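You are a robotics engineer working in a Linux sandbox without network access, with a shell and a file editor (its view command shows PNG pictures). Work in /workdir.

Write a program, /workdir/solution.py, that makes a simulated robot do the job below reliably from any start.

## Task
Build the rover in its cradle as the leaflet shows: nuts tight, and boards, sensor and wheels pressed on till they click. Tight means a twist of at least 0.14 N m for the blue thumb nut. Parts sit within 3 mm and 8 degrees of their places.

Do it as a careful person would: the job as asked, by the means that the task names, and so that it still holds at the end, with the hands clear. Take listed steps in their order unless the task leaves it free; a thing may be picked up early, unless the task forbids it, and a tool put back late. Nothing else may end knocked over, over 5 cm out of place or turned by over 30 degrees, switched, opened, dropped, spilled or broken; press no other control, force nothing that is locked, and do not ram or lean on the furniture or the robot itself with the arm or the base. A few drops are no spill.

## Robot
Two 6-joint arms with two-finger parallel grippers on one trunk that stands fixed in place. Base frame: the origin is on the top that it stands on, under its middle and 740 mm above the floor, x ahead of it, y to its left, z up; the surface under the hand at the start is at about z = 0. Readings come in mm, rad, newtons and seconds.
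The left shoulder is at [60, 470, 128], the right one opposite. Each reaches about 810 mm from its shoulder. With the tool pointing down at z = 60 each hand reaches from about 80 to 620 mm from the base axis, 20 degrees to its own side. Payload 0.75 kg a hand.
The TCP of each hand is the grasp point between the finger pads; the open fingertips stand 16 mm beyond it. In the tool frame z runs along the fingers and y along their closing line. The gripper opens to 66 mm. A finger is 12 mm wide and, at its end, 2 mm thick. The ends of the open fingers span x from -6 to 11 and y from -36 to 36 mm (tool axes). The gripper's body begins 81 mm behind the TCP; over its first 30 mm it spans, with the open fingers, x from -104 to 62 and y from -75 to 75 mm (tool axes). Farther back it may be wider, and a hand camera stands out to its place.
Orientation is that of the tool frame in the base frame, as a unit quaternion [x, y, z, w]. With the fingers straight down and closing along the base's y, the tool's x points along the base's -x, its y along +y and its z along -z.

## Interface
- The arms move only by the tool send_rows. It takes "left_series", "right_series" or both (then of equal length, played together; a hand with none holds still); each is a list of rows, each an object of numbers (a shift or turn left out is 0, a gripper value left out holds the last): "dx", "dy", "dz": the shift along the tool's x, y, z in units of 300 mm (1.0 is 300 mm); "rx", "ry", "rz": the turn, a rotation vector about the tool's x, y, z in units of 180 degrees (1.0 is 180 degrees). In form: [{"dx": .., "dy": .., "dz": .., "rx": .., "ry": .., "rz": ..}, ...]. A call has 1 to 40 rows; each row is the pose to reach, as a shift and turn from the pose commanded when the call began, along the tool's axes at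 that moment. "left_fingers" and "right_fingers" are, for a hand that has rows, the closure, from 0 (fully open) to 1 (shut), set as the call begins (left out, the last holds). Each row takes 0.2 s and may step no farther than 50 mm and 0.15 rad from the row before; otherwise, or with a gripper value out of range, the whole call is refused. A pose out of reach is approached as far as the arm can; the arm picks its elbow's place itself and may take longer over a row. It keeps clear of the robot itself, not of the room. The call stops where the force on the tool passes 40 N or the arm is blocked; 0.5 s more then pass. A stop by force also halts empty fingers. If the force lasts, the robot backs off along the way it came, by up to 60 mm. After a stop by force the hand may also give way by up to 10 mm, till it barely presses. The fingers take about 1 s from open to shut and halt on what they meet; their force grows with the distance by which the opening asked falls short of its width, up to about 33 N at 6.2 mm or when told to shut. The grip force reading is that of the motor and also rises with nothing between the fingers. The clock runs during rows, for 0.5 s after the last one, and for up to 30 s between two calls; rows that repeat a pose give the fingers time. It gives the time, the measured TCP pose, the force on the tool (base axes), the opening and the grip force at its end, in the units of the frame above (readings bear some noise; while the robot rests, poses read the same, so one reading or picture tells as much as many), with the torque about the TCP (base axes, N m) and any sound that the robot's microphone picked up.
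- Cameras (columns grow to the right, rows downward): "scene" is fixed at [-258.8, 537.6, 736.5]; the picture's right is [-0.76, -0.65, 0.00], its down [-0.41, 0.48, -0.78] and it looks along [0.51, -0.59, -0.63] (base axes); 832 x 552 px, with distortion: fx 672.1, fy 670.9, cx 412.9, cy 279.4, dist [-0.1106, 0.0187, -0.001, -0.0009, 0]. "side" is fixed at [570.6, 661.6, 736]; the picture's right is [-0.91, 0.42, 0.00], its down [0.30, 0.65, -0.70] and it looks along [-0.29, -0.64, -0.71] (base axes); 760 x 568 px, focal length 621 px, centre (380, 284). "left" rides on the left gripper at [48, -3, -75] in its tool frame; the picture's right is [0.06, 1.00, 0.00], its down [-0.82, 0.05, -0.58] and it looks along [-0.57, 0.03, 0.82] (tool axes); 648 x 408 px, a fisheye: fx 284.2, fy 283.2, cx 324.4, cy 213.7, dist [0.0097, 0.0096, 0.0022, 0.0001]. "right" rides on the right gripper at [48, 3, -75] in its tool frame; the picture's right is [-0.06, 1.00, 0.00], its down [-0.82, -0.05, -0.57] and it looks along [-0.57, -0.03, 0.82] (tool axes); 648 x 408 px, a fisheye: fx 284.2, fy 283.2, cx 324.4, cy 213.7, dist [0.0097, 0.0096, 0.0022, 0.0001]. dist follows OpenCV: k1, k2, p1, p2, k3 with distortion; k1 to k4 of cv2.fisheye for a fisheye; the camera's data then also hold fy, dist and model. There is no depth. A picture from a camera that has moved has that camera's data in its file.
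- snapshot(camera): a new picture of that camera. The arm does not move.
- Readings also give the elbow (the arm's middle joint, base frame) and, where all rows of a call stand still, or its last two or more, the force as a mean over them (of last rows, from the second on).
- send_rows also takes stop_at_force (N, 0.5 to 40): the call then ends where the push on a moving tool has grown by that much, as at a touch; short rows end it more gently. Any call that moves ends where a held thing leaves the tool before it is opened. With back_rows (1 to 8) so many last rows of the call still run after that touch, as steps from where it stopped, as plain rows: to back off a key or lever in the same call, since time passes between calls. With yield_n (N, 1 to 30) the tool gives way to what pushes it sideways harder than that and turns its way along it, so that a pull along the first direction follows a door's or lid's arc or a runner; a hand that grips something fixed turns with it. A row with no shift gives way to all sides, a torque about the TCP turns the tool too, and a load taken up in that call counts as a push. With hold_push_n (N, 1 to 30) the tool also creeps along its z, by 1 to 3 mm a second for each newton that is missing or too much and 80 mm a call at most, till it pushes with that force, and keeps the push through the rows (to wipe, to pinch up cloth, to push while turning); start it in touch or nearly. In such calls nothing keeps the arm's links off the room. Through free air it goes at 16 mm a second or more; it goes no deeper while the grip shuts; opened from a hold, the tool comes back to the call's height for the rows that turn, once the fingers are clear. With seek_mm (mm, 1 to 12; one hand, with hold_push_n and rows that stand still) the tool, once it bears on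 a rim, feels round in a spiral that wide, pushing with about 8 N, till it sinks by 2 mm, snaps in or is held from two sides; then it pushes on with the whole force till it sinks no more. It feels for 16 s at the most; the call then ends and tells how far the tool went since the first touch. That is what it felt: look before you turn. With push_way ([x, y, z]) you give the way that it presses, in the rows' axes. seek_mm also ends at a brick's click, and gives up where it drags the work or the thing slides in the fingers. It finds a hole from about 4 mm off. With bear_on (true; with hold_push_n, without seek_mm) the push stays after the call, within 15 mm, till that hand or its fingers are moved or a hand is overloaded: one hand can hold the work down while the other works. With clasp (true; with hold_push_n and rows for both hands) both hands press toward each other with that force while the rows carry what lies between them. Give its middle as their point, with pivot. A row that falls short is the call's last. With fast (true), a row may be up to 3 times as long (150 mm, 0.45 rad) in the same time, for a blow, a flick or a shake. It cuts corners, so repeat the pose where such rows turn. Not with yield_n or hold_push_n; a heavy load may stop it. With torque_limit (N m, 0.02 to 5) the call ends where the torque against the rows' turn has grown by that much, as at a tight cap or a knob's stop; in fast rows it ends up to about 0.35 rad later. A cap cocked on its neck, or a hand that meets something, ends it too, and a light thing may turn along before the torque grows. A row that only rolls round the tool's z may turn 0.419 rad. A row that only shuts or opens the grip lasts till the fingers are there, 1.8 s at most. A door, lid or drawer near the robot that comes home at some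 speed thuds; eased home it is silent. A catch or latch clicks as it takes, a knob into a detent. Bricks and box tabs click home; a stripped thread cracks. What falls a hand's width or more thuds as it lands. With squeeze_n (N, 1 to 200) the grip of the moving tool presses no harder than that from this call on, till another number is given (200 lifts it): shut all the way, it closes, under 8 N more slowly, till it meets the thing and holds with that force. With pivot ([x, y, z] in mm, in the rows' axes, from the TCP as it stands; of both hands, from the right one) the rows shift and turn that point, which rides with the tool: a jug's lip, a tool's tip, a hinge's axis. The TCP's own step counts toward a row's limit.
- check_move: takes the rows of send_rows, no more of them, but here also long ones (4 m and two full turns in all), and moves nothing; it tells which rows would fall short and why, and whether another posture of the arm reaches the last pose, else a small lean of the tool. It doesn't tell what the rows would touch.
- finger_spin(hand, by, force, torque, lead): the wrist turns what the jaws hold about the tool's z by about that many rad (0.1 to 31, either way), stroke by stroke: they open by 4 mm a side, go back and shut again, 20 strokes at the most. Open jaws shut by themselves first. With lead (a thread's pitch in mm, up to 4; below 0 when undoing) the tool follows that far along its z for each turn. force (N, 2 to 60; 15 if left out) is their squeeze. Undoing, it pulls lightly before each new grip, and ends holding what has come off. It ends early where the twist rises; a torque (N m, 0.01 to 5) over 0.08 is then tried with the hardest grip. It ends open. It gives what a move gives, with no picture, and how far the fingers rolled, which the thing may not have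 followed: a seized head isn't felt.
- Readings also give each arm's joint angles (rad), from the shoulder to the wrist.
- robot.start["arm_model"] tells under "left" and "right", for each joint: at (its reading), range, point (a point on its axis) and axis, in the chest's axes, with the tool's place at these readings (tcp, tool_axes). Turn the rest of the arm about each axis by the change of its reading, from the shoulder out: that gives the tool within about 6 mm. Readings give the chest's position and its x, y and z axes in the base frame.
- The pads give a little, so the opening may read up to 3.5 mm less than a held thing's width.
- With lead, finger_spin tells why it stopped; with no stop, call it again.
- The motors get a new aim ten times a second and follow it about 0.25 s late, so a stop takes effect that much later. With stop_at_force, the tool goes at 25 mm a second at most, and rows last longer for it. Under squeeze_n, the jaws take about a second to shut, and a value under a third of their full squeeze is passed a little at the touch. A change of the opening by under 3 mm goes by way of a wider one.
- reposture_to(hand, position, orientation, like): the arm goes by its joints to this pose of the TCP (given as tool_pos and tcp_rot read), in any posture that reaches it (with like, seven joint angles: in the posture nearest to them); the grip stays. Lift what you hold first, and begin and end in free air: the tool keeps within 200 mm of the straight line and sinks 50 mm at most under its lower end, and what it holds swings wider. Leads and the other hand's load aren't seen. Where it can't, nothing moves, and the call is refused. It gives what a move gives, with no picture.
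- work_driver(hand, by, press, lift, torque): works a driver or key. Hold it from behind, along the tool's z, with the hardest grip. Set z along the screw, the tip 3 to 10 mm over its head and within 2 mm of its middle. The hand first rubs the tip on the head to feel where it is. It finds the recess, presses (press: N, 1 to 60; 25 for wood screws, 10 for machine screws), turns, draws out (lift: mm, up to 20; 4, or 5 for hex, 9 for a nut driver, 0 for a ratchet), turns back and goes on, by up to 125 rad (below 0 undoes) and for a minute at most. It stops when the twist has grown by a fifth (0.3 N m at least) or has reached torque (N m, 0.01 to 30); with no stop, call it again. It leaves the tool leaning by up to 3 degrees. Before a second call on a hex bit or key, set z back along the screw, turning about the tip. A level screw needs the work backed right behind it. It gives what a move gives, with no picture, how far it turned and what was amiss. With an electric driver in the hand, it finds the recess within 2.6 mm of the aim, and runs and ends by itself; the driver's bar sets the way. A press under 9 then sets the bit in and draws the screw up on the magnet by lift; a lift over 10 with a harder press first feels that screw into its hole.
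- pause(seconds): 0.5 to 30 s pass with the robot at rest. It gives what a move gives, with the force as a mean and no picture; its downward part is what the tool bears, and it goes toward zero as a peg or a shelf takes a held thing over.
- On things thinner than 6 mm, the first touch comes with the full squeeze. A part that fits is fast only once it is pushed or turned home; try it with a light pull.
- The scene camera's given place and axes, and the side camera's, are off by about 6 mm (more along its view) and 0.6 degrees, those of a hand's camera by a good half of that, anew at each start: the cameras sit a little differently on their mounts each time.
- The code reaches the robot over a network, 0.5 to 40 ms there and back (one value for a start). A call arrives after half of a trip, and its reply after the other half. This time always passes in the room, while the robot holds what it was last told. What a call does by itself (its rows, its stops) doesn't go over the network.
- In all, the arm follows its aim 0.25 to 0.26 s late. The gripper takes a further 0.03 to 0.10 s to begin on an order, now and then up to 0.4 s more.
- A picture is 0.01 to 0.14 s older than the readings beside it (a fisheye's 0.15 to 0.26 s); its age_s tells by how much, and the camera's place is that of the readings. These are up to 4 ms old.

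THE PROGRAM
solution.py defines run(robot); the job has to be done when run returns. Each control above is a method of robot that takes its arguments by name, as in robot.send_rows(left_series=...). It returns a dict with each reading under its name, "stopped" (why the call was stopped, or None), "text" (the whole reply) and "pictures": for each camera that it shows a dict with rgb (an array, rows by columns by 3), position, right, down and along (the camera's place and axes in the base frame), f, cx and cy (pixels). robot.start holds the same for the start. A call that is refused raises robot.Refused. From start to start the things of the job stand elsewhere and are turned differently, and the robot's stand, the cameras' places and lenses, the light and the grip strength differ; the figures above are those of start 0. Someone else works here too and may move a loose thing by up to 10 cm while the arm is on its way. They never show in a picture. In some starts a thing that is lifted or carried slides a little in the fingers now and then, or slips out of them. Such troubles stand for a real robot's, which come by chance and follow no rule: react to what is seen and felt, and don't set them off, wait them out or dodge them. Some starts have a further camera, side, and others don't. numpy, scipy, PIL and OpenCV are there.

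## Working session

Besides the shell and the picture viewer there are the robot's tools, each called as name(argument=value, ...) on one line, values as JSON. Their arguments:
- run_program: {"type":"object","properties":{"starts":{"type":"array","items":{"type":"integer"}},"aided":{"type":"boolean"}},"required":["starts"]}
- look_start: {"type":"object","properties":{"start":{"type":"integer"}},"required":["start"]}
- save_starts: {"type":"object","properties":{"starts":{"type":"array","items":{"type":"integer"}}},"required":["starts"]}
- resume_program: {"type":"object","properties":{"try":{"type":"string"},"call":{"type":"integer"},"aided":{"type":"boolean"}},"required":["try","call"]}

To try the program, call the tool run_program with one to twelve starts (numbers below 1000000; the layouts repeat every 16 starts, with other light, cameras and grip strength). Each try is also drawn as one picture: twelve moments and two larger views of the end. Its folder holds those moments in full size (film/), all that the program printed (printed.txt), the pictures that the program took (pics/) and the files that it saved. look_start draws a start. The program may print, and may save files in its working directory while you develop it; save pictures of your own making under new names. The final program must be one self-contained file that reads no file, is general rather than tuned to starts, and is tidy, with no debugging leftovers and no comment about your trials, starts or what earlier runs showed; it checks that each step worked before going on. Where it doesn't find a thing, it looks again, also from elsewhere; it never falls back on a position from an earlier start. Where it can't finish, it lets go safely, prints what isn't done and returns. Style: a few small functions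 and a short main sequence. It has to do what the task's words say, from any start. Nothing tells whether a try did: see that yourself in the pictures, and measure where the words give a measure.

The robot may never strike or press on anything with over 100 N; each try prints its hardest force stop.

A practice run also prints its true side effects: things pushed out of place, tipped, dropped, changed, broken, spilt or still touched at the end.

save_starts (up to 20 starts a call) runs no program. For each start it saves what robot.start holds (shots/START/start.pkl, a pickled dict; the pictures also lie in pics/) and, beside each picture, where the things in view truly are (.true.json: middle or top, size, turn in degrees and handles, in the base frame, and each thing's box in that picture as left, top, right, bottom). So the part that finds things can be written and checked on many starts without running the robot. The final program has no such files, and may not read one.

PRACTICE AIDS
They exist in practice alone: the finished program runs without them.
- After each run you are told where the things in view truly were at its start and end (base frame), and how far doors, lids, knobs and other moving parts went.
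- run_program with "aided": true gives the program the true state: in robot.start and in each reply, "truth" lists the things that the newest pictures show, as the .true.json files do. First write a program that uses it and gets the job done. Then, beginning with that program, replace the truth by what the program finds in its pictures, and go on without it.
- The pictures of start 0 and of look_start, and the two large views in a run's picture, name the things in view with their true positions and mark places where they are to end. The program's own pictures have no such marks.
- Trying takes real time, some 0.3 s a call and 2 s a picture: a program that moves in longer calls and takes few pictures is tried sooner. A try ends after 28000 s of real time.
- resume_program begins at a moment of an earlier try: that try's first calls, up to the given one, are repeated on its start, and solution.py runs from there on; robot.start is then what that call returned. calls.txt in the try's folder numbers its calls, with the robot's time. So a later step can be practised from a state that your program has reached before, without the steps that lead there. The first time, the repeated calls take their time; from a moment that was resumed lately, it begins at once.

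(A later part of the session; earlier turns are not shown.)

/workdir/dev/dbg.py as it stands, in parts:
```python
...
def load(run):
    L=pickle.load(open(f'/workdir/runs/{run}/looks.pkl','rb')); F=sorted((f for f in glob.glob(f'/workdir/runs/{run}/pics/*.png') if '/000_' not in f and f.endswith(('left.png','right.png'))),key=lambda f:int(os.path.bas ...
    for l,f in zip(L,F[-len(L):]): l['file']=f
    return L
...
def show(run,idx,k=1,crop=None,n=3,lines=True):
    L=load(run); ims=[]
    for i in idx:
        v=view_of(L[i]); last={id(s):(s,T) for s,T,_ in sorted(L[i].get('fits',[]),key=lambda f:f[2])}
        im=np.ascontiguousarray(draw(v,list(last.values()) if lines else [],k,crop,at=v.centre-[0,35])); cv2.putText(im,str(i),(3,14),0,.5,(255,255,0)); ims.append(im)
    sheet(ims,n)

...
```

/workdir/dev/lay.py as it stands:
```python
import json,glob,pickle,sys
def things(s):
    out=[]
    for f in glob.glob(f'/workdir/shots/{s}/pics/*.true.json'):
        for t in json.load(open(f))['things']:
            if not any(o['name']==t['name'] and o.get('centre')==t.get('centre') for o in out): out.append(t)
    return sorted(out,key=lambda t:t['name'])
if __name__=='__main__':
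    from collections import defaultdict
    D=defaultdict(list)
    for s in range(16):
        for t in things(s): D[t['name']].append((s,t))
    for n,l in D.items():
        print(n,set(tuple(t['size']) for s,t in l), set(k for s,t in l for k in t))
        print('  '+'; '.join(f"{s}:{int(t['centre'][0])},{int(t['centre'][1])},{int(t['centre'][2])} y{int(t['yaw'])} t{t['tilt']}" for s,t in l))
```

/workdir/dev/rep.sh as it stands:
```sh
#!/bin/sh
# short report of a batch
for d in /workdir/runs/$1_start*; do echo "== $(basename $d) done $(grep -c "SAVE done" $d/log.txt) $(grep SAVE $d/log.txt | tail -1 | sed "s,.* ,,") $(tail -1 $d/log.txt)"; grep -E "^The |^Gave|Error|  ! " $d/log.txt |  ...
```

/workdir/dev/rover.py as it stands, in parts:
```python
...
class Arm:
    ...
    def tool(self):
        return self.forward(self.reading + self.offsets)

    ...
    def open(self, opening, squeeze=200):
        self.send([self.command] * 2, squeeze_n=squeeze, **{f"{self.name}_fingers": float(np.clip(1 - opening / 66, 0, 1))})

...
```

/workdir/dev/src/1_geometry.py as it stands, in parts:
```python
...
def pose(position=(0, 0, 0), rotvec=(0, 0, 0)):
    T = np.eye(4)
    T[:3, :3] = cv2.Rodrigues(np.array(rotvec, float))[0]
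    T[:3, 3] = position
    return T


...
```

run_program(starts=[17,18,19,20,21,22,23,24,28,29,30,31], aided=true)

```text
start 17: the program ran to its end; ended at 1816 s after 1103 calls; force stops 0; side effects: none; picture: runs/050_start17/film.png
truly, at the start (base frame, mm): gear motor middle [172.0, 85.0, 11.0], turned -145.0 degrees; spacer sleeve middle [196.0, -79.0, 11.0], turned -45.0 degrees; gear motor middle [157.0, -192.0, 11.0], turned 9.0 degrees; spacer sleeve middle [483.0, 79.0, 11.0], turned -44.0 degrees; battery pack middle [91.0, 8.0, 9.0], turned 155.0 degrees; rover deck middle [382.0, 359.0, 10.0], turned -126.0 degrees; rover wheel middle [390.0, 185.0, 27.0], turned 0.0 degrees; blue thumb nut middle [580.0, -146.0, 7.0], turned -177.0 degrees; rover wheel middle [390.0, -205.0, 27.0], turned 0.0 degrees; blue thumb nut middle [416.0, 90.0, 7.0], turned -123.0 degrees; rover controller board middle [183.0, -296.0, 5.0], turned 17.0 degrees; motor shield middle [400.0, -116.0, 10.0], turned -163.0 degrees; distance sensor middle [459.0, 166.0, 14.0], turned 106.0 degrees; rover chassis middle [339.0, -10.0, 45.0], turned -90.0 degrees; rover leaflet middle [656.0, 113.0, 133.0], turned -90.0 degrees
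truly, at the end (base frame, mm): gear motor middle [377.0, 39.0, 45.0], turned 90.0 degrees; spacer sleeve middle [292.0, -10.0, 45.0], turned 101.0 degrees; gear motor middle [376.0, -60.0, 45.0], turned 89.0 degrees; spacer sleeve middle [407.0, -11.0, 45.0], turned -32.0 degrees; battery pack middle [350.0, -11.0, 43.0], turned -90.0 degrees; rover deck middle [349.0, -11.0, 63.0], turned -90.0 degrees; rover wheel middle [399.0, 57.0, 45.0], turned 2.0 degrees; blue thumb nut middle [408.0, -11.0, 68.0], turned 176.0 degrees; rover wheel middle [398.0, -79.0, 45.0], turned 1.0 degrees; blue thumb nut middle [292.0, -10.0, 68.0], turned -15.0 degrees; rover controller board middle [350.0, -11.0, 71.0], turned -90.0 degrees; motor shield middle [349.0, -11.0, 80.0], turned -90.0 degrees; distance sensor middle [266.0, -10.0, 48.0], turned -90.0 degrees

start 18: the program ran to its end; ended at 1223 s after 617 calls; force stops 0; side effects: none; picture: runs/050_start18/film.png
truly, at the start (base frame, mm): gear motor middle [227.0, 213.0, 11.0], turned 166.0 degrees; spacer sleeve middle [190.0, -80.0, 11.0], turned 69.0 degrees; gear motor middle [97.0, -38.0, 11.0], turned 24.0 degrees; spacer sleeve middle [57.0, 114.0, 11.0], turned 89.0 degrees; battery pack middle [232.0, 344.0, 9.0], turned 87.0 degrees; rover deck middle [427.0, 375.0, 15.0], turned -12.0 degrees; rover wheel middle [340.0, 235.0, 27.0], turned 0.0 degrees; blue thumb nut middle [124.0, -257.0, 7.0], turned 73.0 degrees; rover wheel middle [340.0, -155.0, 27.0], turned 0.0 degrees; blue thumb nut middle [416.0, -154.0, 7.0], turned 26.0 degrees; rover controller board middle [180.0, -169.0, 5.0], turned 160.0 degrees; motor shield middle [373.0, -301.0, 10.0], turned 95.0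 degrees; distance sensor middle [400.0, -63.0, 14.0], turned -59.0 degrees; rover chassis middle [288.0, 40.0, 45.0], turned -90.0 degrees; rover leaflet middle [606.0, 46.0, 133.0], turned -89.0 degrees
truly, at the end (base frame, mm): gear motor middle [327.0, 90.0, 45.0], turned 176.0 degrees; spacer sleeve middle [242.0, 41.0, 45.0], turned 26.0 degrees; gear motor middle [327.0, -9.0, 45.0], turned 4.0 degrees; spacer sleeve middle [57.0, 114.0, 11.0], turned 89.0 degrees; battery pack middle [300.0, 40.0, 43.0], turned 90.0 degrees; rover deck middle [427.0, 375.0, 15.0], turned -12.0 degrees; rover wheel middle [340.0, 235.0, 27.0], turned 0.0 degrees; blue thumb nut middle [124.0, -257.0, 7.0], turned 73.0 degrees; rover wheel middle [340.0, -155.0, 27.0], turned 0.0 degrees; blue thumb nut middle [416.0, -154.0, 7.0], turned 26.0 degrees; rover controller board middle [180.0, -169.0, 5.0], turned 160.0 degrees; motor shield middle [373.0, -301.0, 10.0], turned 95.0 degrees; distance sensor middle [400.0, -63.0, 14.0], turned -59.0 degrees; rover chassis middle [288.0, 41.0, 45.0], turned -90.0 degrees

start 19: the program ran to its end; ended at 2162 s after 1247 calls; force stops 0; side effects: none; picture: runs/050_start19/film.png
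truly, at the start (base frame, mm): gear motor middle [235.0, 207.0, 11.0], turned -150.0 degrees; spacer sleeve middle [113.0, -226.0, 11.0], turned -28.0 degrees; gear motor middle [87.0, -98.0, 11.0], turned 32.0 degrees; spacer sleeve middle [302.0, -129.0, 11.0], turned -116.0 degrees; battery pack middle [397.0, 116.0, 9.0], turned -107.0 degrees; rover deck middle [400.0, 319.0, 19.0], turned -81.0 degrees; rover wheel middle [340.0, 185.0, 27.0], turned 0.0 degrees; blue thumb nut middle [26.0, -352.0, 7.0], turned 151.0 degrees; rover wheel middle [340.0, -205.0, 27.0], turned 0.0 degrees; blue thumb nut middle [184.0, -248.0, 7.0], turned -61.0 degrees; rover controller board middle [180.0, -145.0, 5.0], turned -158.0 degrees; motor shield middle [280.0, -371.0, 10.0], turned -132.0 degrees; distance sensor middle [379.0, -301.0, 14.0], turned 35.0 degrees; rover chassis middle [289.0, -10.0, 45.0], turned -90.0 degrees; rover leaflet middle [602.0, 6.0, 133.0], turned -91.0 degrees
truly, at the end (base frame, mm): gear motor middle [327.0, 39.0, 45.0], turned 180.0 degrees; spacer sleeve middle [357.0, -11.0, 45.0], turned -74.0 degrees; gear motor middle [327.0, -60.0, 45.0], turned 9.0 degrees; spacer sleeve middle [242.0, -10.0, 45.0], turned -13.0 degrees; battery pack middle [299.0, -11.0, 43.0], turned -90.0 degrees; rover deck middle [300.0, -11.0, 63.0], turned -90.0 degrees; rover wheel middle [340.0, 185.0, 27.0], turned 0.0 degrees; blue thumb nut middle [357.0, -10.0, 68.0], turned -144.0 degrees; rover wheel middle [340.0, -205.0, 27.0], turned 0.0 degrees; blue thumb nut middle [241.0, -10.0, 68.0], turned -130.0 degrees; rover controller board middle [180.0, -145.0, 5.0], turned -158.0 degrees; motor shield middle [280.0, -371.0, 10.0], turned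 -132.0 degrees; distance sensor middle [215.0, -10.0, 48.0], turned -89.0 degrees
truly, parts that move: door lever turns from 0 (shut) to 40 (open) degrees: -0 at the start, -0 to -0 on the way, -0 at the end

start 20: the program ran to its end; ended at 1693 s after 1058 calls; force stops 0; side effects: none; picture: runs/050_start20/film.png
truly, at the start (base frame, mm): gear motor middle [170.0, 30.0, 11.0], turned -163.0 degrees; spacer sleeve middle [191.0, -75.0, 11.0], turned 169.0 degrees; gear motor middle [232.0, -190.0, 11.0], turned 28.0 degrees; spacer sleeve middle [326.0, 154.0, 11.0], turned 31.0 degrees; battery pack middle [453.0, 70.0, 9.0], turned 26.0 degrees; rover deck middle [466.0, 271.0, 17.0], turned -136.0 degrees; rover wheel middle [390.0, 135.0, 27.0], turned 0.0 degrees; blue thumb nut middle [106.0, -15.0, 7.0], turned -172.0 degrees; rover wheel middle [390.0, -255.0, 27.0], turned 0.0 degrees; blue thumb nut middle [171.0, -24.0, 7.0], turned -83.0 degrees; rover controller board middle [68.0, -92.0, 5.0], turned 79.0 degrees; motor shield middle [324.0, -431.0, 10.0], turned -11.0 degrees; distance sensor middle [401.0, -185.0, 14.0], turned -144.0 degrees; rover chassis middle [339.0, -60.0, 45.0], turned -90.0 degrees; rover leaflet middle [615.0, -139.0, 133.0], turned -91.0 degrees
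truly, at the end (base frame, mm): gear motor middle [377.0, -11.0, 45.0], turned 90.0 degrees; spacer sleeve middle [408.0, -60.0, 45.0], turned 84.0 degrees; gear motor middle [376.0, -110.0, 45.0], turned 89.0 degrees; spacer sleeve middle [292.0, -60.0, 45.0], turned 15.0 degrees; battery pack middle [350.0, -60.0, 43.0], turned 90.0 degrees; rover deck middle [350.0, -61.0, 63.0], turned -90.0 degrees; rover wheel middle [399.0, 8.0, 45.0], turned 2.0 degrees; blue thumb nut middle [408.0, -61.0, 68.0], turned -53.0 degrees; rover wheel middle [398.0, -128.0, 45.0], turned 1.0 degrees; blue thumb nut middle [292.0, -60.0, 68.0], turned -83.0 degrees; rover controller board middle [351.0, -61.0, 71.0], turned -90.0 degrees; motor shield middle [350.0, -61.0, 80.0], turned -90.0 degrees; distance sensor middle [266.0, -60.0, 48.0], turned -90.0 degrees; rover chassis middle [338.0, -60.0, 45.0], turned -90.0 degrees; rover leaflet middle [615.0, -139.0, 133.0], turned -91.0 degrees

start 21: the program ran to its end; ended at 2187 s after 1252 calls; force stops 0; side effects: none; picture: runs/050_start21/film.png
truly, at the start (base frame, mm): gear motor middle [170.0, 76.0, 11.0], turned 165.0 degrees; spacer sleeve middle [94.0, -123.0, 11.0], turned 23.0 degrees; gear motor middle [245.0, -281.0, 11.0], turned -32.0 degrees; spacer sleeve middle [310.0, 114.0, 11.0], turned -32.0 degrees; battery pack middle [454.0, 54.0, 9.0], turned -179.0 degrees; rover deck middle [403.0, 287.0, 16.0], turned 66.0 degrees; rover wheel middle [390.0, 135.0, 27.0], turned 0.0 degrees; blue thumb nut middle [482.0, -211.0, 7.0], turned -50.0 degrees; rover wheel middle [390.0, -255.0, 27.0], turned 0.0 degrees; blue thumb nut middle [438.0, -149.0, 7.0], turned -79.0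 degrees; rover controller board middle [243.0, -433.0, 5.0], turned 45.0 degrees; motor shield middle [274.0, -193.0, 10.0], turned -87.0 degrees; distance sensor middle [378.0, -405.0, 14.0], turned 28.0 degrees; rover chassis middle [339.0, -60.0, 45.0], turned -90.0 degrees; rover leaflet middle [657.0, 73.0, 133.0], turned -90.0 degrees
truly, at the end (base frame, mm): gear motor middle [378.0, -11.0, 45.0], turned 175.0 degrees; spacer sleeve middle [292.0, -60.0, 45.0], turned -8.0 degrees; gear motor middle [377.0, -111.0, 45.0], turned 4.0 degrees; spacer sleeve middle [408.0, -61.0, 45.0], turned -94.0 degrees; battery pack middle [350.0, -61.0, 43.0], turned -90.0 degrees; rover deck middle [349.0, -61.0, 63.0], turned -91.0 degrees; rover wheel middle [390.0, 135.0, 27.0], turned 0.0 degrees; blue thumb nut middle [292.0, -60.0, 68.0], turned -75.0 degrees; rover wheel middle [390.0, -255.0, 27.0], turned 0.0 degrees; blue thumb nut middle [408.0, -61.0, 68.0], turned 78.0 degrees; rover controller board middle [243.0, -433.0, 5.0], turned 45.0 degrees; motor shield middle [274.0, -193.0, 10.0], turned -87.0 degrees; distance sensor middle [265.0, -60.0, 48.0], turned -91.0 degrees; rover chassis middle [338.0, -60.0, 45.0], turned -90.0 degrees
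truly, parts that move: door lever turns from 0 (shut) to 40 (open) degrees: -0 at the start, -0 to -0 on the way, -0 at the end

start 22: the program ran to its end; ended at 519 s after 251 calls; force stops 0; side effects: none; picture: runs/050_start22/film.png
truly, at the start (base frame, mm): gear motor middle [233.0, 175.0, 11.0], turned 176.0 degrees; spacer sleeve middle [89.0, 80.0, 11.0], turned 86.0 degrees; gear motor middle [281.0, -225.0, 11.0], turned 8.0 degrees; spacer sleeve middle [366.0, 122.0, 11.0], turned 143.0 degrees; battery pack middle [72.0, 270.0, 9.0], turned -113.0 degrees; rover deck middle [320.0, 379.0, 17.0], turned 50.0 degrees; rover wheel middle [340.0, 235.0, 27.0], turned 0.0 degrees; blue thumb nut middle [187.0, -297.0, 7.0], turned -127.0 degrees; rover wheel middle [340.0, -155.0, 27.0], turned 0.0 degrees; blue thumb nut middle [298.0, 163.0, 7.0], turned 170.0 degrees; rover controller board middle [103.0, -139.0, 5.0], turned -162.0 degrees; motor shield middle [202.0, -152.0, 10.0], turned -57.0 degrees; distance sensor middle [391.0, -249.0, 14.0], turned 24.0 degrees; rover chassis middle [288.0, 40.0, 45.0], turned -90.0 degrees; rover leaflet middle [533.0, 53.0, 133.0], turned -87.0 degrees
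truly, at the end (base frame, mm): gear motor middle [327.0, 90.0, 45.0], turned 176.0 degrees; spacer sleeve middle [89.0, 80.0, 11.0], turned 86.0 degrees; gear motor middle [328.0, -9.0, 45.0], turned 4.0 degrees; spacer sleeve middle [366.0, 122.0, 11.0], turned 143.0 degrees; battery pack middle [52.0, 357.0, 9.0], turned -113.0 degrees; rover deck middle [320.0, 379.0, 17.0], turned 50.0 degrees; rover wheel middle [340.0, 235.0, 27.0], turned 0.0 degrees; blue thumb nut middle [187.0, -297.0, 7.0], turned -127.0 degrees; rover wheel middle [340.0, -155.0, 27.0], turned 0.0 degrees; blue thumb nut middle [298.0, 163.0, 7.0], turned 170.0 degrees; rover controller board middle [103.0, -139.0, 5.0], turned -162.0 degrees; motor shield middle [202.0, -152.0, 10.0], turned -57.0 degrees; distance sensor middle [391.0, -249.0, 14.0], turned 24.0 degrees; rover chassis middle [288.0, 41.0, 45.0], turned -90.0 degrees

start 23: the program ran to its end; ended at 1676 s after 1064 calls; force stops 0; side effects: none; picture: runs/050_start23/film.png
truly, at the start (base frame, mm): gear motor middle [156.0, 204.0, 11.0], turned 145.0 degrees; spacer sleeve middle [448.0, -151.0, 11.0], turned -23.0 degrees; gear motor middle [171.0, -225.0, 11.0], turned 25.0 degrees; spacer sleeve middle [267.0, 116.0, 11.0], turned -162.0 degrees; battery pack middle [184.0, -132.0, 9.0], turned 158.0 degrees; rover deck middle [330.0, 371.0, 13.0], turned -36.0 degrees; rover wheel middle [340.0, 185.0, 27.0], turned 0.0 degrees; blue thumb nut middle [165.0, 64.0, 7.0], turned -28.0 degrees; rover wheel middle [340.0, -205.0, 27.0], turned 0.0 degrees; blue thumb nut middle [273.0, -147.0, 7.0], turned -144.0 degrees; rover controller board middle [-11.0, -283.0, 5.0],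 turned 25.0 degrees; motor shield middle [348.0, -345.0, 10.0], turned -42.0 degrees; distance sensor middle [436.0, 29.0, 14.0], turned 148.0 degrees; rover chassis middle [289.0, -10.0, 45.0], turned -90.0 degrees; rover leaflet middle [585.0, -54.0, 133.0], turned -93.0 degrees
truly, at the end (base frame, mm): gear motor middle [327.0, 39.0, 45.0], turned 90.0 degrees; spacer sleeve middle [358.0, -11.0, 45.0], turned -35.0 degrees; gear motor middle [326.0, -60.0, 45.0], turned 89.0 degrees; spacer sleeve middle [242.0, -10.0, 45.0], turned -149.0 degrees; battery pack middle [300.0, -11.0, 43.0], turned 90.0 degrees; rover deck middle [300.0, -11.0, 63.0], turned -90.0 degrees; rover wheel middle [349.0, 57.0, 45.0], turned 2.0 degrees; blue thumb nut middle [358.0, -11.0, 68.0], turned 159.0 degrees; rover wheel middle [348.0, -79.0, 45.0], turned 2.0 degrees; blue thumb nut middle [242.0, -10.0, 68.0], turned -161.0 degrees; rover controller board middle [300.0, -11.0, 71.0], turned -90.0 degrees; motor shield middle [300.0, -11.0, 80.0], turned -90.0 degrees; distance sensor middle [216.0, -10.0, 48.0], turned -90.0 degrees; rover chassis middle [288.0, -10.0, 45.0], turned -90.0 degrees

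start 24: the program ran to its end; ended at 1714 s after 1050 calls; force stops 0; side effects: none; picture: runs/050_start24/film.png
truly, at the start (base frame, mm): gear motor middle [167.0, 69.0, 11.0], turned -154.0 degrees; spacer sleeve middle [296.0, 99.0, 11.0], turned -51.0 degrees; gear motor middle [198.0, -262.0, 11.0], turned 28.0 degrees; spacer sleeve middle [485.0, 156.0, 11.0], turned 125.0 degrees; battery pack middle [118.0, 150.0, 9.0], turned 87.0 degrees; rover deck middle [353.0, 237.0, 20.0], turned -174.0 degrees; rover wheel middle [390.0, 135.0, 27.0], turned 0.0 degrees; blue thumb nut middle [171.0, -71.0, 7.0], turned -143.0 degrees; rover wheel middle [390.0, -255.0, 27.0], turned 0.0 degrees; blue thumb nut middle [319.0, -268.0, 7.0], turned -96.0 degrees; rover controller board middle [284.0, -449.0, 5.0], turned 6.0 degrees; motor shield middle [415.0, -413.0, 10.0], turned -62.0 degrees; distance sensor middle [252.0, -346.0, 14.0], turned 1.0 degrees; rover chassis middle [339.0, -60.0, 45.0], turned -90.0 degrees; rover leaflet middle [619.0, -109.0, 133.0], turned -93.0 degrees
truly, at the end (base frame, mm): gear motor middle [377.0, -11.0, 45.0], turned 91.0 degrees; spacer sleeve middle [292.0, -61.0, 45.0], turned -80.0 degrees; gear motor middle [377.0, -110.0, 45.0], turned 90.0 degrees; spacer sleeve middle [408.0, -61.0, 45.0], turned 170.0 degrees; battery pack middle [350.0, -60.0, 43.0], turned -90.0 degrees; rover deck middle [349.0, -61.0, 63.0], turned -90.0 degrees; rover wheel middle [398.0, 8.0, 45.0], turned 3.0 degrees; blue thumb nut middle [408.0, -60.0, 68.0], turned -97.0 degrees; rover wheel middle [398.0, -128.0, 45.0], turned 2.0 degrees; blue thumb nut middle [292.0, -60.0, 68.0], turned -149.0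 degrees; rover controller board middle [350.0, -61.0, 71.0], turned -90.0 degrees; motor shield middle [349.0, -61.0, 80.0], turned -90.0 degrees; distance sensor middle [266.0, -61.0, 48.0], turned -90.0 degrees; rover chassis middle [338.0, -60.0, 45.0], turned -90.0 degrees

start 28: the program ran to its end; ended at 1762 s after 1043 calls; force stops 0; side effects: none; picture: runs/050_start28/film.png
truly, at the start (base frame, mm): gear motor middle [266.0, 121.0, 11.0], turned 138.0 degrees; spacer sleeve middle [173.0, 218.0, 11.0], turned -7.0 degrees; gear motor middle [153.0, -145.0, 11.0], turned -6.0 degrees; spacer sleeve middle [203.0, 203.0, 11.0], turned 80.0 degrees; battery pack middle [128.0, 33.0, 9.0], turned 10.0 degrees; rover deck middle [464.0, 383.0, 13.0], turned 158.0 degrees; rover wheel middle [390.0, 185.0, 27.0], turned 0.0 degrees; blue thumb nut middle [431.0, -100.0, 7.0], turned 158.0 degrees; rover wheel middle [390.0, -205.0, 27.0], turned 0.0 degrees; blue thumb nut middle [423.0, 124.0, 7.0], turned 117.0 degrees; rover controller board middle [365.0, -316.0, 5.0], turned 117.0 degrees; motor shield middle [504.0, -397.0, 10.0], turned -66.0 degrees; distance sensor middle [502.0, -62.0, 14.0], turned -83.0 degrees; rover chassis middle [339.0, -10.0, 45.0], turned -90.0 degrees; rover leaflet middle [656.0, 27.0, 133.0], turned -89.0 degrees
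truly, at the end (base frame, mm): gear motor middle [378.0, 39.0, 45.0], turned 91.0 degrees; spacer sleeve middle [292.0, -10.0, 45.0], turned -153.0 degrees; gear motor middle [377.0, -60.0, 45.0], turned 89.0 degrees; spacer sleeve middle [408.0, -11.0, 45.0], turned 84.0 degrees; battery pack middle [350.0, -10.0, 43.0], turned 90.0 degrees; rover deck middle [350.0, -11.0, 63.0], turned -90.0 degrees; rover wheel middle [399.0, 58.0, 45.0], turned 2.0 degrees; blue thumb nut middle [292.0, -10.0, 68.0], turned 173.0 degrees; rover wheel middle [398.0, -78.0, 45.0], turned 2.0 degrees; blue thumb nut middle [408.0, -10.0, 68.0], turned -47.0 degrees; rover controller board middle [351.0, -11.0, 71.0], turned -90.0 degrees; motor shield middle [350.0, -11.0, 80.0], turned -90.0 degrees; distance sensor middle [266.0, -10.0, 48.0], turned -90.0 degrees

start 29: the program ran to its end; ended at 1814 s after 1083 calls; force stops 0; side effects: none; picture: runs/050_start29/film.png
truly, at the start (base frame, mm): gear motor middle [138.0, 112.0, 11.0], turned -153.0 degrees; spacer sleeve middle [154.0, 49.0, 11.0], turned -27.0 degrees; gear motor middle [186.0, -186.0, 11.0], turned -19.0 degrees; spacer sleeve middle [200.0, -65.0, 11.0], turned -80.0 degrees; battery pack middle [418.0, 106.0, 9.0], turned -116.0 degrees; rover deck middle [475.0, 341.0, 15.0], turned -13.0 degrees; rover wheel middle [390.0, 185.0, 27.0], turned 0.0 degrees; blue thumb nut middle [310.0, -212.0, 7.0], turned 39.0 degrees; rover wheel middle [390.0, -205.0, 27.0], turned 0.0 degrees; blue thumb nut middle [260.0, 98.0, 7.0], turned 89.0 degrees; rover controller board middle [268.0, -338.0, 5.0], turned -77.0 degrees; motor shield middle [63.0, -245.0, 10.0], turned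 -76.0 degrees; distance sensor middle [443.0, -282.0, 14.0], turned 159.0 degrees; rover chassis middle [339.0, -10.0, 45.0], turned -90.0 degrees; rover leaflet middle [627.0, -71.0, 133.0], turned -95.0 degrees
truly, at the end (base frame, mm): gear motor middle [377.0, 39.0, 45.0], turned 91.0 degrees; spacer sleeve middle [408.0, -11.0, 45.0], turned -30.0 degrees; gear motor middle [377.0, -60.0, 45.0], turned 89.0 degrees; spacer sleeve middle [291.0, -11.0, 45.0], turned -33.0 degrees; battery pack middle [350.0, -11.0, 43.0], turned 90.0 degrees; rover deck middle [350.0, -11.0, 63.0], turned -91.0 degrees; rover wheel middle [398.0, 58.0, 45.0], turned 2.0 degrees; blue thumb nut middle [408.0, -10.0, 68.0], turned 88.0 degrees; rover wheel middle [398.0, -79.0, 45.0], turned 2.0 degrees; blue thumb nut middle [292.0, -10.0, 68.0], turned 83.0 degrees; rover controller board middle [351.0, -11.0, 71.0], turned -91.0 degrees; motor shield middle [350.0, -11.0, 80.0], turned -91.0 degrees; distance sensor middle [266.0, -10.0, 48.0], turned -91.0 degrees

start 30: the program ran to its end; ended at 1835 s after 1109 calls; force stops 0; side effects: none; picture: runs/050_start30/film.png
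truly, at the start (base frame, mm): gear motor middle [281.0, 181.0, 11.0], turned 169.0 degrees; spacer sleeve middle [474.0, 92.0, 11.0], turned -45.0 degrees; gear motor middle [265.0, -167.0, 11.0], turned -26.0 degrees; spacer sleeve middle [454.0, -148.0, 11.0], turned 49.0 degrees; battery pack middle [390.0, 132.0, 9.0], turned -101.0 degrees; rover deck middle [285.0, 306.0, 7.0], turned 18.0 degrees; rover wheel middle [390.0, 185.0, 27.0], turned 0.0 degrees; blue thumb nut middle [322.0, -257.0, 7.0], turned 114.0 degrees; rover wheel middle [390.0, -205.0, 27.0], turned 0.0 degrees; blue thumb nut middle [157.0, -28.0, 7.0], turned 164.0 degrees; rover controller board middle [296.0, -379.0, 5.0], turned 141.0 degrees; motor shield middle [149.0, -301.0, 10.0], turned -23.0 degrees; distance sensor middle [477.0, -95.0, 14.0], turned 46.0 degrees; rover chassis middle [339.0, -10.0, 45.0], turned -90.0 degrees; rover leaflet middle [647.0, -15.0, 133.0], turned -95.0 degrees
truly, at the end (base frame, mm): gear motor middle [377.0, 39.0, 45.0], turned 176.0 degrees; spacer sleeve middle [292.0, -10.0, 45.0], turned -35.0 degrees; gear motor middle [377.0, -60.0, 45.0], turned 5.0 degrees; spacer sleeve middle [408.0, -11.0, 45.0], turned -142.0 degrees; battery pack middle [350.0, -11.0, 43.0], turned 90.0 degrees; rover deck middle [350.0, -11.0, 63.0], turned -90.0 degrees; rover wheel middle [390.0, 185.0, 27.0], turned 0.0 degrees; blue thumb nut middle [291.0, -10.0, 68.0], turned -158.0 degrees; rover wheel middle [390.0, -205.0, 27.0], turned 0.0 degrees; blue thumb nut middle [407.0, -10.0, 69.0], turned 67.0 degrees; rover controller board middle [296.0, -379.0, 5.0], turned 141.0 degrees; motor shield middle [149.0, -301.0, 10.0], turned -23.0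 degrees; distance sensor middle [477.0, -95.0, 14.0], turned 46.0 degrees; rover chassis middle [338.0, -10.0, 45.0], turned -90.0 degrees

start 31: the program ran to its end; ended at 1687 s after 1053 calls; force stops 0; side effects: none; picture: runs/050_start31/film.png
truly, at the start (base frame, mm): gear motor middle [106.0, 36.0, 11.0], turned -154.0 degrees; spacer sleeve middle [243.0, 72.0, 11.0], turned 37.0 degrees; gear motor middle [156.0, -156.0, 11.0], turned 9.0 degrees; spacer sleeve middle [342.0, 46.0, 11.0], turned -82.0 degrees; battery pack middle [453.0, -17.0, 9.0], turned 153.0 degrees; rover deck middle [246.0, 236.0, 14.0], turned 104.0 degrees; rover wheel middle [340.0, 135.0, 27.0], turned 0.0 degrees; blue thumb nut middle [155.0, -348.0, 7.0], turned 139.0 degrees; rover wheel middle [340.0, -255.0, 27.0], turned 0.0 degrees; blue thumb nut middle [499.0, -343.0, 7.0], turned 169.0 degrees; rover controller board middle [242.0, -278.0, 5.0], turned -139.0 degrees; motor shield middle [309.0, -461.0, 10.0], turned 179.0 degrees; distance sensor middle [413.0, -297.0, 14.0], turned 121.0 degrees; rover chassis middle [289.0, -60.0, 45.0], turned -90.0 degrees; rover leaflet middle [615.0, 34.0, 133.0], turned -91.0 degrees
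truly, at the end (base frame, mm): gear motor middle [327.0, -11.0, 45.0], turned 91.0 degrees; spacer sleeve middle [242.0, -60.0, 45.0], turned -22.0 degrees; gear motor middle [327.0, -110.0, 45.0], turned 89.0 degrees; spacer sleeve middle [357.0, -60.0, 45.0], turned 163.0 degrees; battery pack middle [300.0, -60.0, 43.0], turned 90.0 degrees; rover deck middle [299.0, -61.0, 63.0], turned -90.0 degrees; rover wheel middle [348.0, 8.0, 45.0], turned 3.0 degrees; blue thumb nut middle [242.0, -60.0, 68.0], turned -109.0 degrees; rover wheel middle [348.0, -128.0, 45.0], turned 2.0 degrees; blue thumb nut middle [358.0, -60.0, 68.0], turned -151.0 degrees; rover controller board middle [300.0, -61.0, 71.0], turned -90.0 degrees; motor shield middle [299.0, -61.0, 80.0], turned -90.0 degrees; distance sensor middle [216.0, -60.0, 48.0], turned -90.0 degrees; rover chassis middle [288.0, -60.0, 45.0], turned -90.0 degrees
```

```bash
cd /workdir; dev/rep.sh 050 130 9
```

```text
== 050_start17 done 13 t=1808 real 2255 cpu 93
      1 The front sleeve: it is not where it was.
      1 The rover is built.
== 050_start18 done 4 t=407 real 1055 cpu 62
      5 The rear sleeve: it is nowhere to be seen.
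      1 Gave up: the rear sleeve could not be mounted. Not done: rear sleeve, deck, front nut, rear nut, sensor, controller, shield, right
== 050_start19 done 8 t=1464 real 2316 cpu 94
      1 The right motor: it is not where it was.
      1   ! 914 send_rows {'heard': 'pop'}
      1 The sensor: it did not click.
      4 The sensor: it is nowhere to be seen.
      1 Gave up: the sensor could not be mounted. Not done: sensor, controller, shield, right wheel, left wheel.
== 050_start20 done 13 t=1685 real 2067 cpu 91
      1 The rover is built.
== 050_start21 done 8 t=1485 real 2367 cpu 93
      1   ! 919 send_rows {'heard': 'pop'}
      1 The sensor: it did not click.
      4 The sensor: it is nowhere to be seen.
      1 Gave up: the sensor could not be mounted. Not done: sensor, controller, shield, right wheel, left wheel.
== 050_start22 done 2 t=260 real 471 cpu 41
      1 The battery: it is not where it was.
      4 The battery: no arm can bring it to its place.
      1 Gave up: the battery could not be mounted. Not done: battery, front sleeve, rear sleeve, deck, front nut, rear nut, sensor, contro
== 050_start23 done 13 t=1668 real 2151 cpu 93
      1 The rover is built.
== 050_start24 done 13 t=1706 real 2200 cpu 92
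      1 The rear nut: it is not where it was.
      1 The rover is built.
== 050_start28 done 13 t=1754 real 2097 cpu 92
      1 The rover is built.
== 050_start29 done 13 t=1805 real 2185 cpu 98
      1 The right motor: it is not where it was.
      1   ! 278 send_rows {'stopped': 'stopped in row 12 (left hand): the held thing left the tool; the commanded pose is now the measured
      1 The deck: the left arm was stopped.
      1   ! 295 send_rows {'stopped': 'stopped in row 13 (left hand): the held thing left the tool; the commanded pose is now the measured
      1 The deck: the left arm was stopped.
      1 The rover is built.
== 050_start30 done 7 t=1058 real 2181 cpu 85
      1   ! 885 send_rows {'stopped': 'stopped in row 4 (right hand): the held thing left the tool; the commanded pose is now the measured
      1 The rear nut: the right arm was stopped.
      4 The rear nut: it is not where it was.
      1 Gave up: the rear nut could not be mounted. Not done: rear nut, sensor, controller, shield, right wheel, left wheel.
== 050_start31 done 13 t=1678 real 2098 cpu 86
      1 The right motor: it is not where it was.
      1 The rover is built.
```

```bash
cd /workdir
for s in 19 21; do grep -B9 -A3 "'pop'" runs/050_start$s/log.txt | cut -c1-120; done; for s in 17 20 23 24 28 29 31; do awk '/ sensor /{f=1} f&&/SAVE done/{exit} f' runs/050_start$s/log.txt | grep -v pick | (head -2; tail -5) | cut -c1-90 | tr '\n' '|' | sed 's/\[[^]]*\]|/|/g' ; echo; done; sed -n 908,916p runs/050_start19/calls.txt
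```

```text
900/184 miss [2.0 -0.7 11.4 -0.1 0.5 0.3] 0.52 0.74 [0.4 -0.0 -0.4 -0.2 -0.3 0.3]
902/185 miss [0.4 -0.8 7.4 0.2 0.1 -0.0] 0.46 0.78 [0.4 -0.0 -0.4 -0.2 -0.3 0.3]
904/186 miss [0.8 0.6 6.9 -0.2 0.1 -0.0] 0.47 0.76 [0.4 -0.0 -0.4 -0.1 -0.4 0.3]
906/187 miss [-0.2 0.1 6.8 0.0 0.1 0.0] 0.46 0.76 [0.4 -0.0 -0.4 -0.2 -0.4 0.2]
907/187 dipped
908/188 miss [0.1 -0.3 3.1 -0.4 0.2 -0.1] 0.48 0.73 [0.3 -0.1 -0.4 -0.2 -0.5 0.2]
910/188 shaken
911/189 miss [-1.3 -0.0 -0.7 -0.7 0.4 0.9] 0.49 0.74 [0.4 -0.0 -0.5 -0.2 -0.4 0.2]
  ! 913 send_rows {'heard': 'snap'}
  ! 914 send_rows {'heard': 'pop'}
The sensor: it did not click.
   truth [('ar motor', 327, 39, 45, 90), ('r sleeve', 357, -11, 45, 0), ('ar motor', 327, -60, 45, 90), ('r sleeve', 242
916/189 SETBACK
903/188 SAVE t=1485
906/189 miss [1.0 -1.7 21.7 0.0 0.6 0.0] 0.44 0.87 [-0.1 -0.1 -0.3 0.1 -0.3 0.2]
908/190 miss [1.5 0.2 10.9 -0.1 -0.1 -0.5] 0.59 0.89 [-0.2 -0.1 -0.3 0.0 -0.5 0.1]
910/191 miss [1.1 1.3 7.7 0.1 -0.0 -0.3] 0.58 0.86 [-0.3 -0.1 -0.3 0.1 -0.6 0.1]
912/192 miss [-0.6 -0.0 7.9 -0.0 -0.1 0.1] 0.57 0.87 [-0.2 -0.1 -0.3 0.1 -0.5 0.1]
914/193 miss [0.9 0.1 9.0 -0.1 -0.1 -0.1] 0.58 0.88 [-0.2 -0.1 -0.3 0.0 -0.6 0.1]
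915/193 dipped
916/194 miss [-1.2 -0.2 0.6 -0.8 0.6 -0.2] 0.55 0.85 [-0.3 -0.1 -0.3 -0.1 -0.7 0.0]
  ! 918 send_rows {'heard': 'snap'}
  ! 919 send_rows {'heard': 'pop'}
The sensor: it did not click.
   truth [('ar motor', 378, -11, 45, 90), ('r sleeve', 292, -60, 45, 0), ('ar motor', 377, -111, 45, 90), ('r sleeve', 4
921/194 SETBACK
924/193 sensor left 6.14 9.32 0 [464.3 162.5 -1.1] |934/196 closed [-0.8 0.2 1.4 0.4 0.3 -0.1] 44.10 32.80|
923/190 sensor right 6.02 8.53 0 [399.0 -181.5 -2.2] |931/193 closed [0.3 -0.0 0.4 0.2 -0.1 -0.2] 44.20 32.90|
923/171 sensor left 21.91 11.23 0 [442.9 29.2 -2.1] |936/176 closed [-1.6 -1.2 0.3 0.2 0.3 -0.2] 44.10 30.50|
911/187 sensor right 6.06 10.44 0 [249.9 -347.2 -0.4] |919/190 closed [0.8 -0.1 0.4 -0.1 -0.4 -0.1] 44.20 21.80|
901/197 sensor right 12.03 8.82 0 [506.2 -61.5 -1.2] |910/200 closed [0.7 -0.6 0.5 -0.1 0.4 -0.3] 44.20 32.60|
941/199 sensor right 5.97 8.66 0 [447.5 -282.2 -0.5] |947/201 closed [0.3 1.7 0.4 0.1 -0.2 -0.0] 44.20 30.80|
910/182 sensor right 7.70 8.36 0 [416.0 -296.1 -0.9] |919/185 closed [1.3 -0.9 0.5 0.1 -0.8 0.1] 44.30 22.80|
908 1490.0 s snapshot
909 1494.5 s send_rows
910 1495.4 s send_rows
911 1495.4 s snapshot
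912 1497.0 s send_rows
913 1498.3 s send_rows
914 1499.2 s send_rows
915 1500.4 s send_rows
916 1502.5 s send_rows
```

```bash
cd /workdir && awk '/ rear nut /{f=1} f' runs/050_start30/log.txt | grep -vE " pick |truth" | cut -c1-150 | head -60
```

```text
628/155 rear nut right 10.14 8.47 0 [156.1 -25.9 -1.3] [0.0 -10.0 0.0]
634/157 closed [-0.7 -2.3 -1.1 -0.0 -0.0 1.0] 21.00 26.30
635/157 SAVE t=1058
637/158 miss [1.5 -3.9 22.3 0.3 0.4 0.5] 1.00 0.74 [0.3 -0.4 -0.1 -0.2 0.6 0.2]
639/159 miss [-0.9 -0.6 6.5 -0.2 0.2 -0.1] 0.95 0.71 [0.2 -0.4 -0.0 -0.3 0.1 0.2]
641/160 miss [0.2 -0.3 7.7 -0.0 0.3 -0.0] 0.99 0.70 [0.3 -0.4 -0.1 -0.2 0.6 0.2]
642/160 dipped
643/161 miss [-0.0 0.7 1.7 0.0 0.7 0.0] 0.99 0.69 [0.2 -0.4 -0.0 -0.3 0.3 0.3]
645/161 pressed
646/162 miss [0.6 0.6 -0.5 -0.3 1.0 0.2] 0.99 0.67 [-0.1 -0.4 -0.2 -0.0 0.2 0.1]
650/163 placed [0.2 0.5 -0.2 -0.3 0.7 -0.4] 1.00 0.76
672/164 regrip [3.4 0.6 -25.8 -0.0 0.4 0.0] [407.2 -13.5 66.4]
678/167 regrip [1.3 0.4 0.7 -0.4 -0.3 0.2] [407.2 -13.6 66.5]
698/167 twist 0.18 [11, 12, 15, 12, 13, 15, 9, 12, 8, 9, 10, 13, 12, 11, 13, 13, 10, 11] 21.00 21.00
703/168 regrip [2.0 -0.0 1.5 -0.6 0.0 0.1] [407.7 -13.2 65.8]
708/170 regrip [-0.8 2.1 -1.2 -0.6 -0.4 0.0] [407.5 -13.3 65.9]
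728/170 twist 0.18 [11, 11, 11, 11, 11, 14, 15, 13, 10, 10, 15, 8, 10, 13, 9, 11, 11, 10] 20.70 20.70
733/171 regrip [1.2 1.2 5.4 -0.7 -0.0 0.1] [407.2 -13.3 65.4]
739/174 regrip [0.6 -0.7 -0.2 0.0 0.2 0.3] [407.2 -13.6 65.3]
759/174 twist 0.18 [12, 13, 10, 12, 10, 13, 14, 13, 10, 11, 10, 6, 11, 12, 11, 12, 7, 10] 20.70 20.70
764/175 regrip [1.3 0.2 -1.8 -0.2 0.5 0.1] [407.4 -13.8 64.6]
770/175 twist 0.18 [14] 20.20 18.80
774/176 regrip [8.4 2.1 -6.8 -0.0 1.8 0.0] [407.0 -13.6 64.3]
780/179 regrip [-0.0 -0.3 1.0 -0.2 -0.3 0.4] [407.1 -13.7 64.5]
800/179 twist 0.18 [10, 9, 11, 12, 11, 15, 9, 14, 10, 14, 12, 14, 14, 10, 14, 14, 10, 11] 20.70 20.70
805/180 regrip [1.5 1.0 -3.8 -0.3 0.3 0.1] [407.3 -13.6 63.8]
811/182 regrip [1.7 -0.1 -0.8 -0.1 0.4 0.0] [407.5 -13.7 63.7]
831/182 twist 0.18 [10, 9, 13, 10, 12, 15, 8, 11, 12, 13, 8, 5, 8, 8, 9, 11, 7, 15] 20.40 20.40
836/183 regrip [3.5 -1.6 -4.9 0.1 1.3 0.1] [407.8 -12.9 63.1]
847/187 regrip [1.8 -1.7 0.2 0.4 0.5 0.0] [408.0 -12.4 62.5]
856/191 regrip [-0.8 0.0 -0.2 -0.5 -0.7 -0.0] [407.6 -12.8 63.1]
876/191 twist 0.18 [8, 10, 10, 11, 9, 15, 13, 11, 6, 14, 12, 10, 10, 9, 18, 11, 15, 13] 20.70 20.70
881/192 regrip [0.4 1.4 3.5 -0.7 -0.8 0.2] [407.8 -13.1 62.4]
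  ! 885 send_rows {'stopped': 'stopped in row 4 (right hand): the held thing left the tool; the commanded pose is now the measured one'}
The rear nut: the right arm was stopped.
885/192 SETBACK
The rear nut: it is not where it was.
914/195 SETBACK
The rear nut: it is not where it was.
995/222 SETBACK
The rear nut: it is not where it was.
1049/237 SETBACK
The rear nut: it is not where it was.
1105/252 SETBACK
Gave up: the rear nut could not be mounted. Not done: rear nut, sensor, controller, shield, right wheel, left wheel.
real 2181 cpu 85
```

```bash
cd /workdir && grep -h " twist " runs/050_*/log.txt | grep -E "twist 0.[23][0-9] " | awk '{ $1=""; $2=""; print}' | grep -vE "^  0.2[012]" | tr -d ',' | cut -c1-100 | tr '\n' '|' | cut -c1-2600; echo; grep -h " twist " runs/050_*/log.txt | awk '{a=$(NF-1);b=$NF; if (a-b>0.6) print}' | cut -c1-140;  cd dev; python3 -c "
from dbg import *
for n in (885,914,995):
  b=pickle.load(open(f'../runs/050_start30/state{n}.pkl','rb')); a=b.arms[0]; print(a.offsets*57,a.reading,a.tool[:3,3],a.opening,b.loose[0].pose[:3,3])
show('050_start30',[192,193,194],1,None,3)
"
```

```text
  0.28 [20 28 29] 20.40 20.40|  0.28 [24 19 24 37] 20.70 20.40|  0.28 [14 15 13 14 15 12 7 15 15 12 14 11 11 12 12 8 12 14] 20.40 20.40|  0.28 [29] 20.70 20.70|  0.28 [31] 20.70 20.70|  0.27 [10 12 9 11 11 7 11 9 9 11 12 10 8 12 9 7 8 12] 20.80 20.80|  0.27 [26 31] 20.50 20.50|  0.27 [21 26 38] 20.80 20.20|  0.27 [22 20 25 27 32] 20.80 20.80|  0.27 [27 19 31] 20.80 20.50|  0.27 [11 11 12 9 14 15 11 11 13 6 5 12 12 11 10 13 13 7] 20.80 20.80|  0.27 [9 24 28] 20.60 20.40|  0.27 [28] 20.80 20.80|  0.27 [34] 20.40 20.40|  0.27 [25 40] 20.50 20.50|  0.27 [21 23 30] 20.90 20.50|  0.27 [21 19 27] 20.90 20.50|  0.27 [10 12 13 8 8 12 13 13 11 13 13 12 9 10 12 10 8 14]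 20.50 20.50|  0.27 [20 23 27 27 32] 20.50 20.20|  0.27 [37] 20.70 20.70|  0.27 [7 9 3 15 11 17 12 13 14 12 10 13 9 13 14 13 13 16] 20.30 20.30|  0.27 [10 10 15 11 16 16 11 15 11 15 17 10 15 14 7 15 15 10] 20.30 20.30|  0.27 [12 16 16 15 14 15 14 13 14 19 16 13 11 9 16 16 13 18] 20.30 20.30|  0.27 [7 13 12 14 13 12 11 13 10 12 11 11 15 12 14 12 13 11] 20.60 20.60|  0.27 [10 25 33] 20.60 20.30|  0.27 [17 18 30] 20.60 20.30|  0.28 [24 28 31] 20.60 20.60|  0.28 [18 24 29] 20.60 20.30|  0.27 [10 9 14 14 9 12 12 10 8 13 12 15 10 12 14 10 13 11] 20.40 20.40|  0.27 [17 21 25 25 26 30] 20.40 20.60|  0.27 [22 17 20 14 22 26 29] 20.90 20.70|  0.26 [18 16 18 22 21 27] 21.00 20.40|  0.26 [22 21 16 15 21 27] 20.90 20.60|  0.28 [23 31] 20.50 20.50|  0.28 [30] 20.50 20.50|  0.28 [22 25 26 26 26 24 27 35] 20.80 20.50|  0.28 [32] 20.50 20.50|  0.29 [18 22 24 27 32] 20.80 20.80|  0.29 [19 30] 20.50 20.30|  0.28 [12 11 12 11 12 15 9 8 11 14 11 10 11 13 11 9 11 12] 20.80 20.80|  0.28 [29] 20.80 20.80|  0.28 [32] 20.80 20.80|  0.27 [8 14 8 7 13 7 12 8 9 11 13 7 10 11 9 11 8 6] 20.40 20.40|  0.27 [17 19 10 12 18 23 25 25 30] 21.00 20.40|  0.27 [19 19 32] 20.70 20.40|  0.29 [13 18 26 29] 20.90 20.50|  0.29 [17 16 19 28 26 34] 21.10 20.50|  0.27 [13 17 14 10 11 11 11 11 14 11 13 12 7 9 12 13 10 10] 20.50 20.50|  0.27 [14 15 12 12 13 13 14 15 12 12 15 11 13 10 8 14 11 9] 21.10 21.10|  0.27 [25 6 18 21 26 30] 21.10 20.50|  0.27 [29] 20.90 21.10|

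871/186 twist 0.18 [14, 13, 15, 13, 14, 16, 16, 13, 7, 7, 12, 10, 9, 11, 13, 12, 15, 8] 21.00 20.40
566/137 twist 0.17 [11, 16, 16, 15, 26] 21.10 20.50
598/146 twist 0.27 [21, 26, 38] 20.80 20.20
708/169 twist 0.17 [11, 11, 6, 10, 10, 9, 10, 7, 4, 10, 11, 8, 9, 7, 6, 8, 10, 7] 21.10 20.50
783/173 twist 0.17 [10, 10, 10, 12, 10, 9, 14, 12, 7, 12, 9, 10, 12, 8, 10, 11, 11, 9] 21.10 20.50
869/179 twist 0.16 [15, 20] 21.00 20.40
887/183 twist 0.26 [18, 16, 18, 22, 21, 27] 21.00 20.40
529/134 twist 0.18 [20] 21.10 20.50
883/188 twist 0.18 [9, 18, 10, 13, 16, 12, 10, 12, 11, 12, 14, 9, 10, 13, 9, 9, 13, 14] 21.10 20.50
610/153 twist 0.27 [17, 19, 10, 12, 18, 23, 25, 25, 30] 21.00 20.40
770/175 twist 0.18 [14] 20.20 18.80
580/146 twist 0.29 [17, 16, 19, 28, 26, 34] 21.10 20.50
890/178 twist 0.27 [25, 6, 18, 21, 26, 30] 21.10 20.50
[-2.62 -0.01 -0.59  4.3   3.74 -0.26] [ 0.95  0.94  0.53 -0.09  1.59 -2.42] [420.31 -13.86  89.92] 0.0 [407.76 -13.06  62.42]
[-2.62 -0.01 -0.59  4.3   3.74 -0.26] [ 0.89  1.04  0.43 -0.08  1.59 -2.7 ] [452.68 -25.9   60.94] 32.8 [435.29 -16.4    0.05]
[-2.62 -0.01 -0.59  4.3   3.74 -0.26] [ 0.87  1.06  0.42 -0.08  1.51 -2.7 ] [476.44 -25.62  55.43] 32.8 [478.07 -26.03   0.31]
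```

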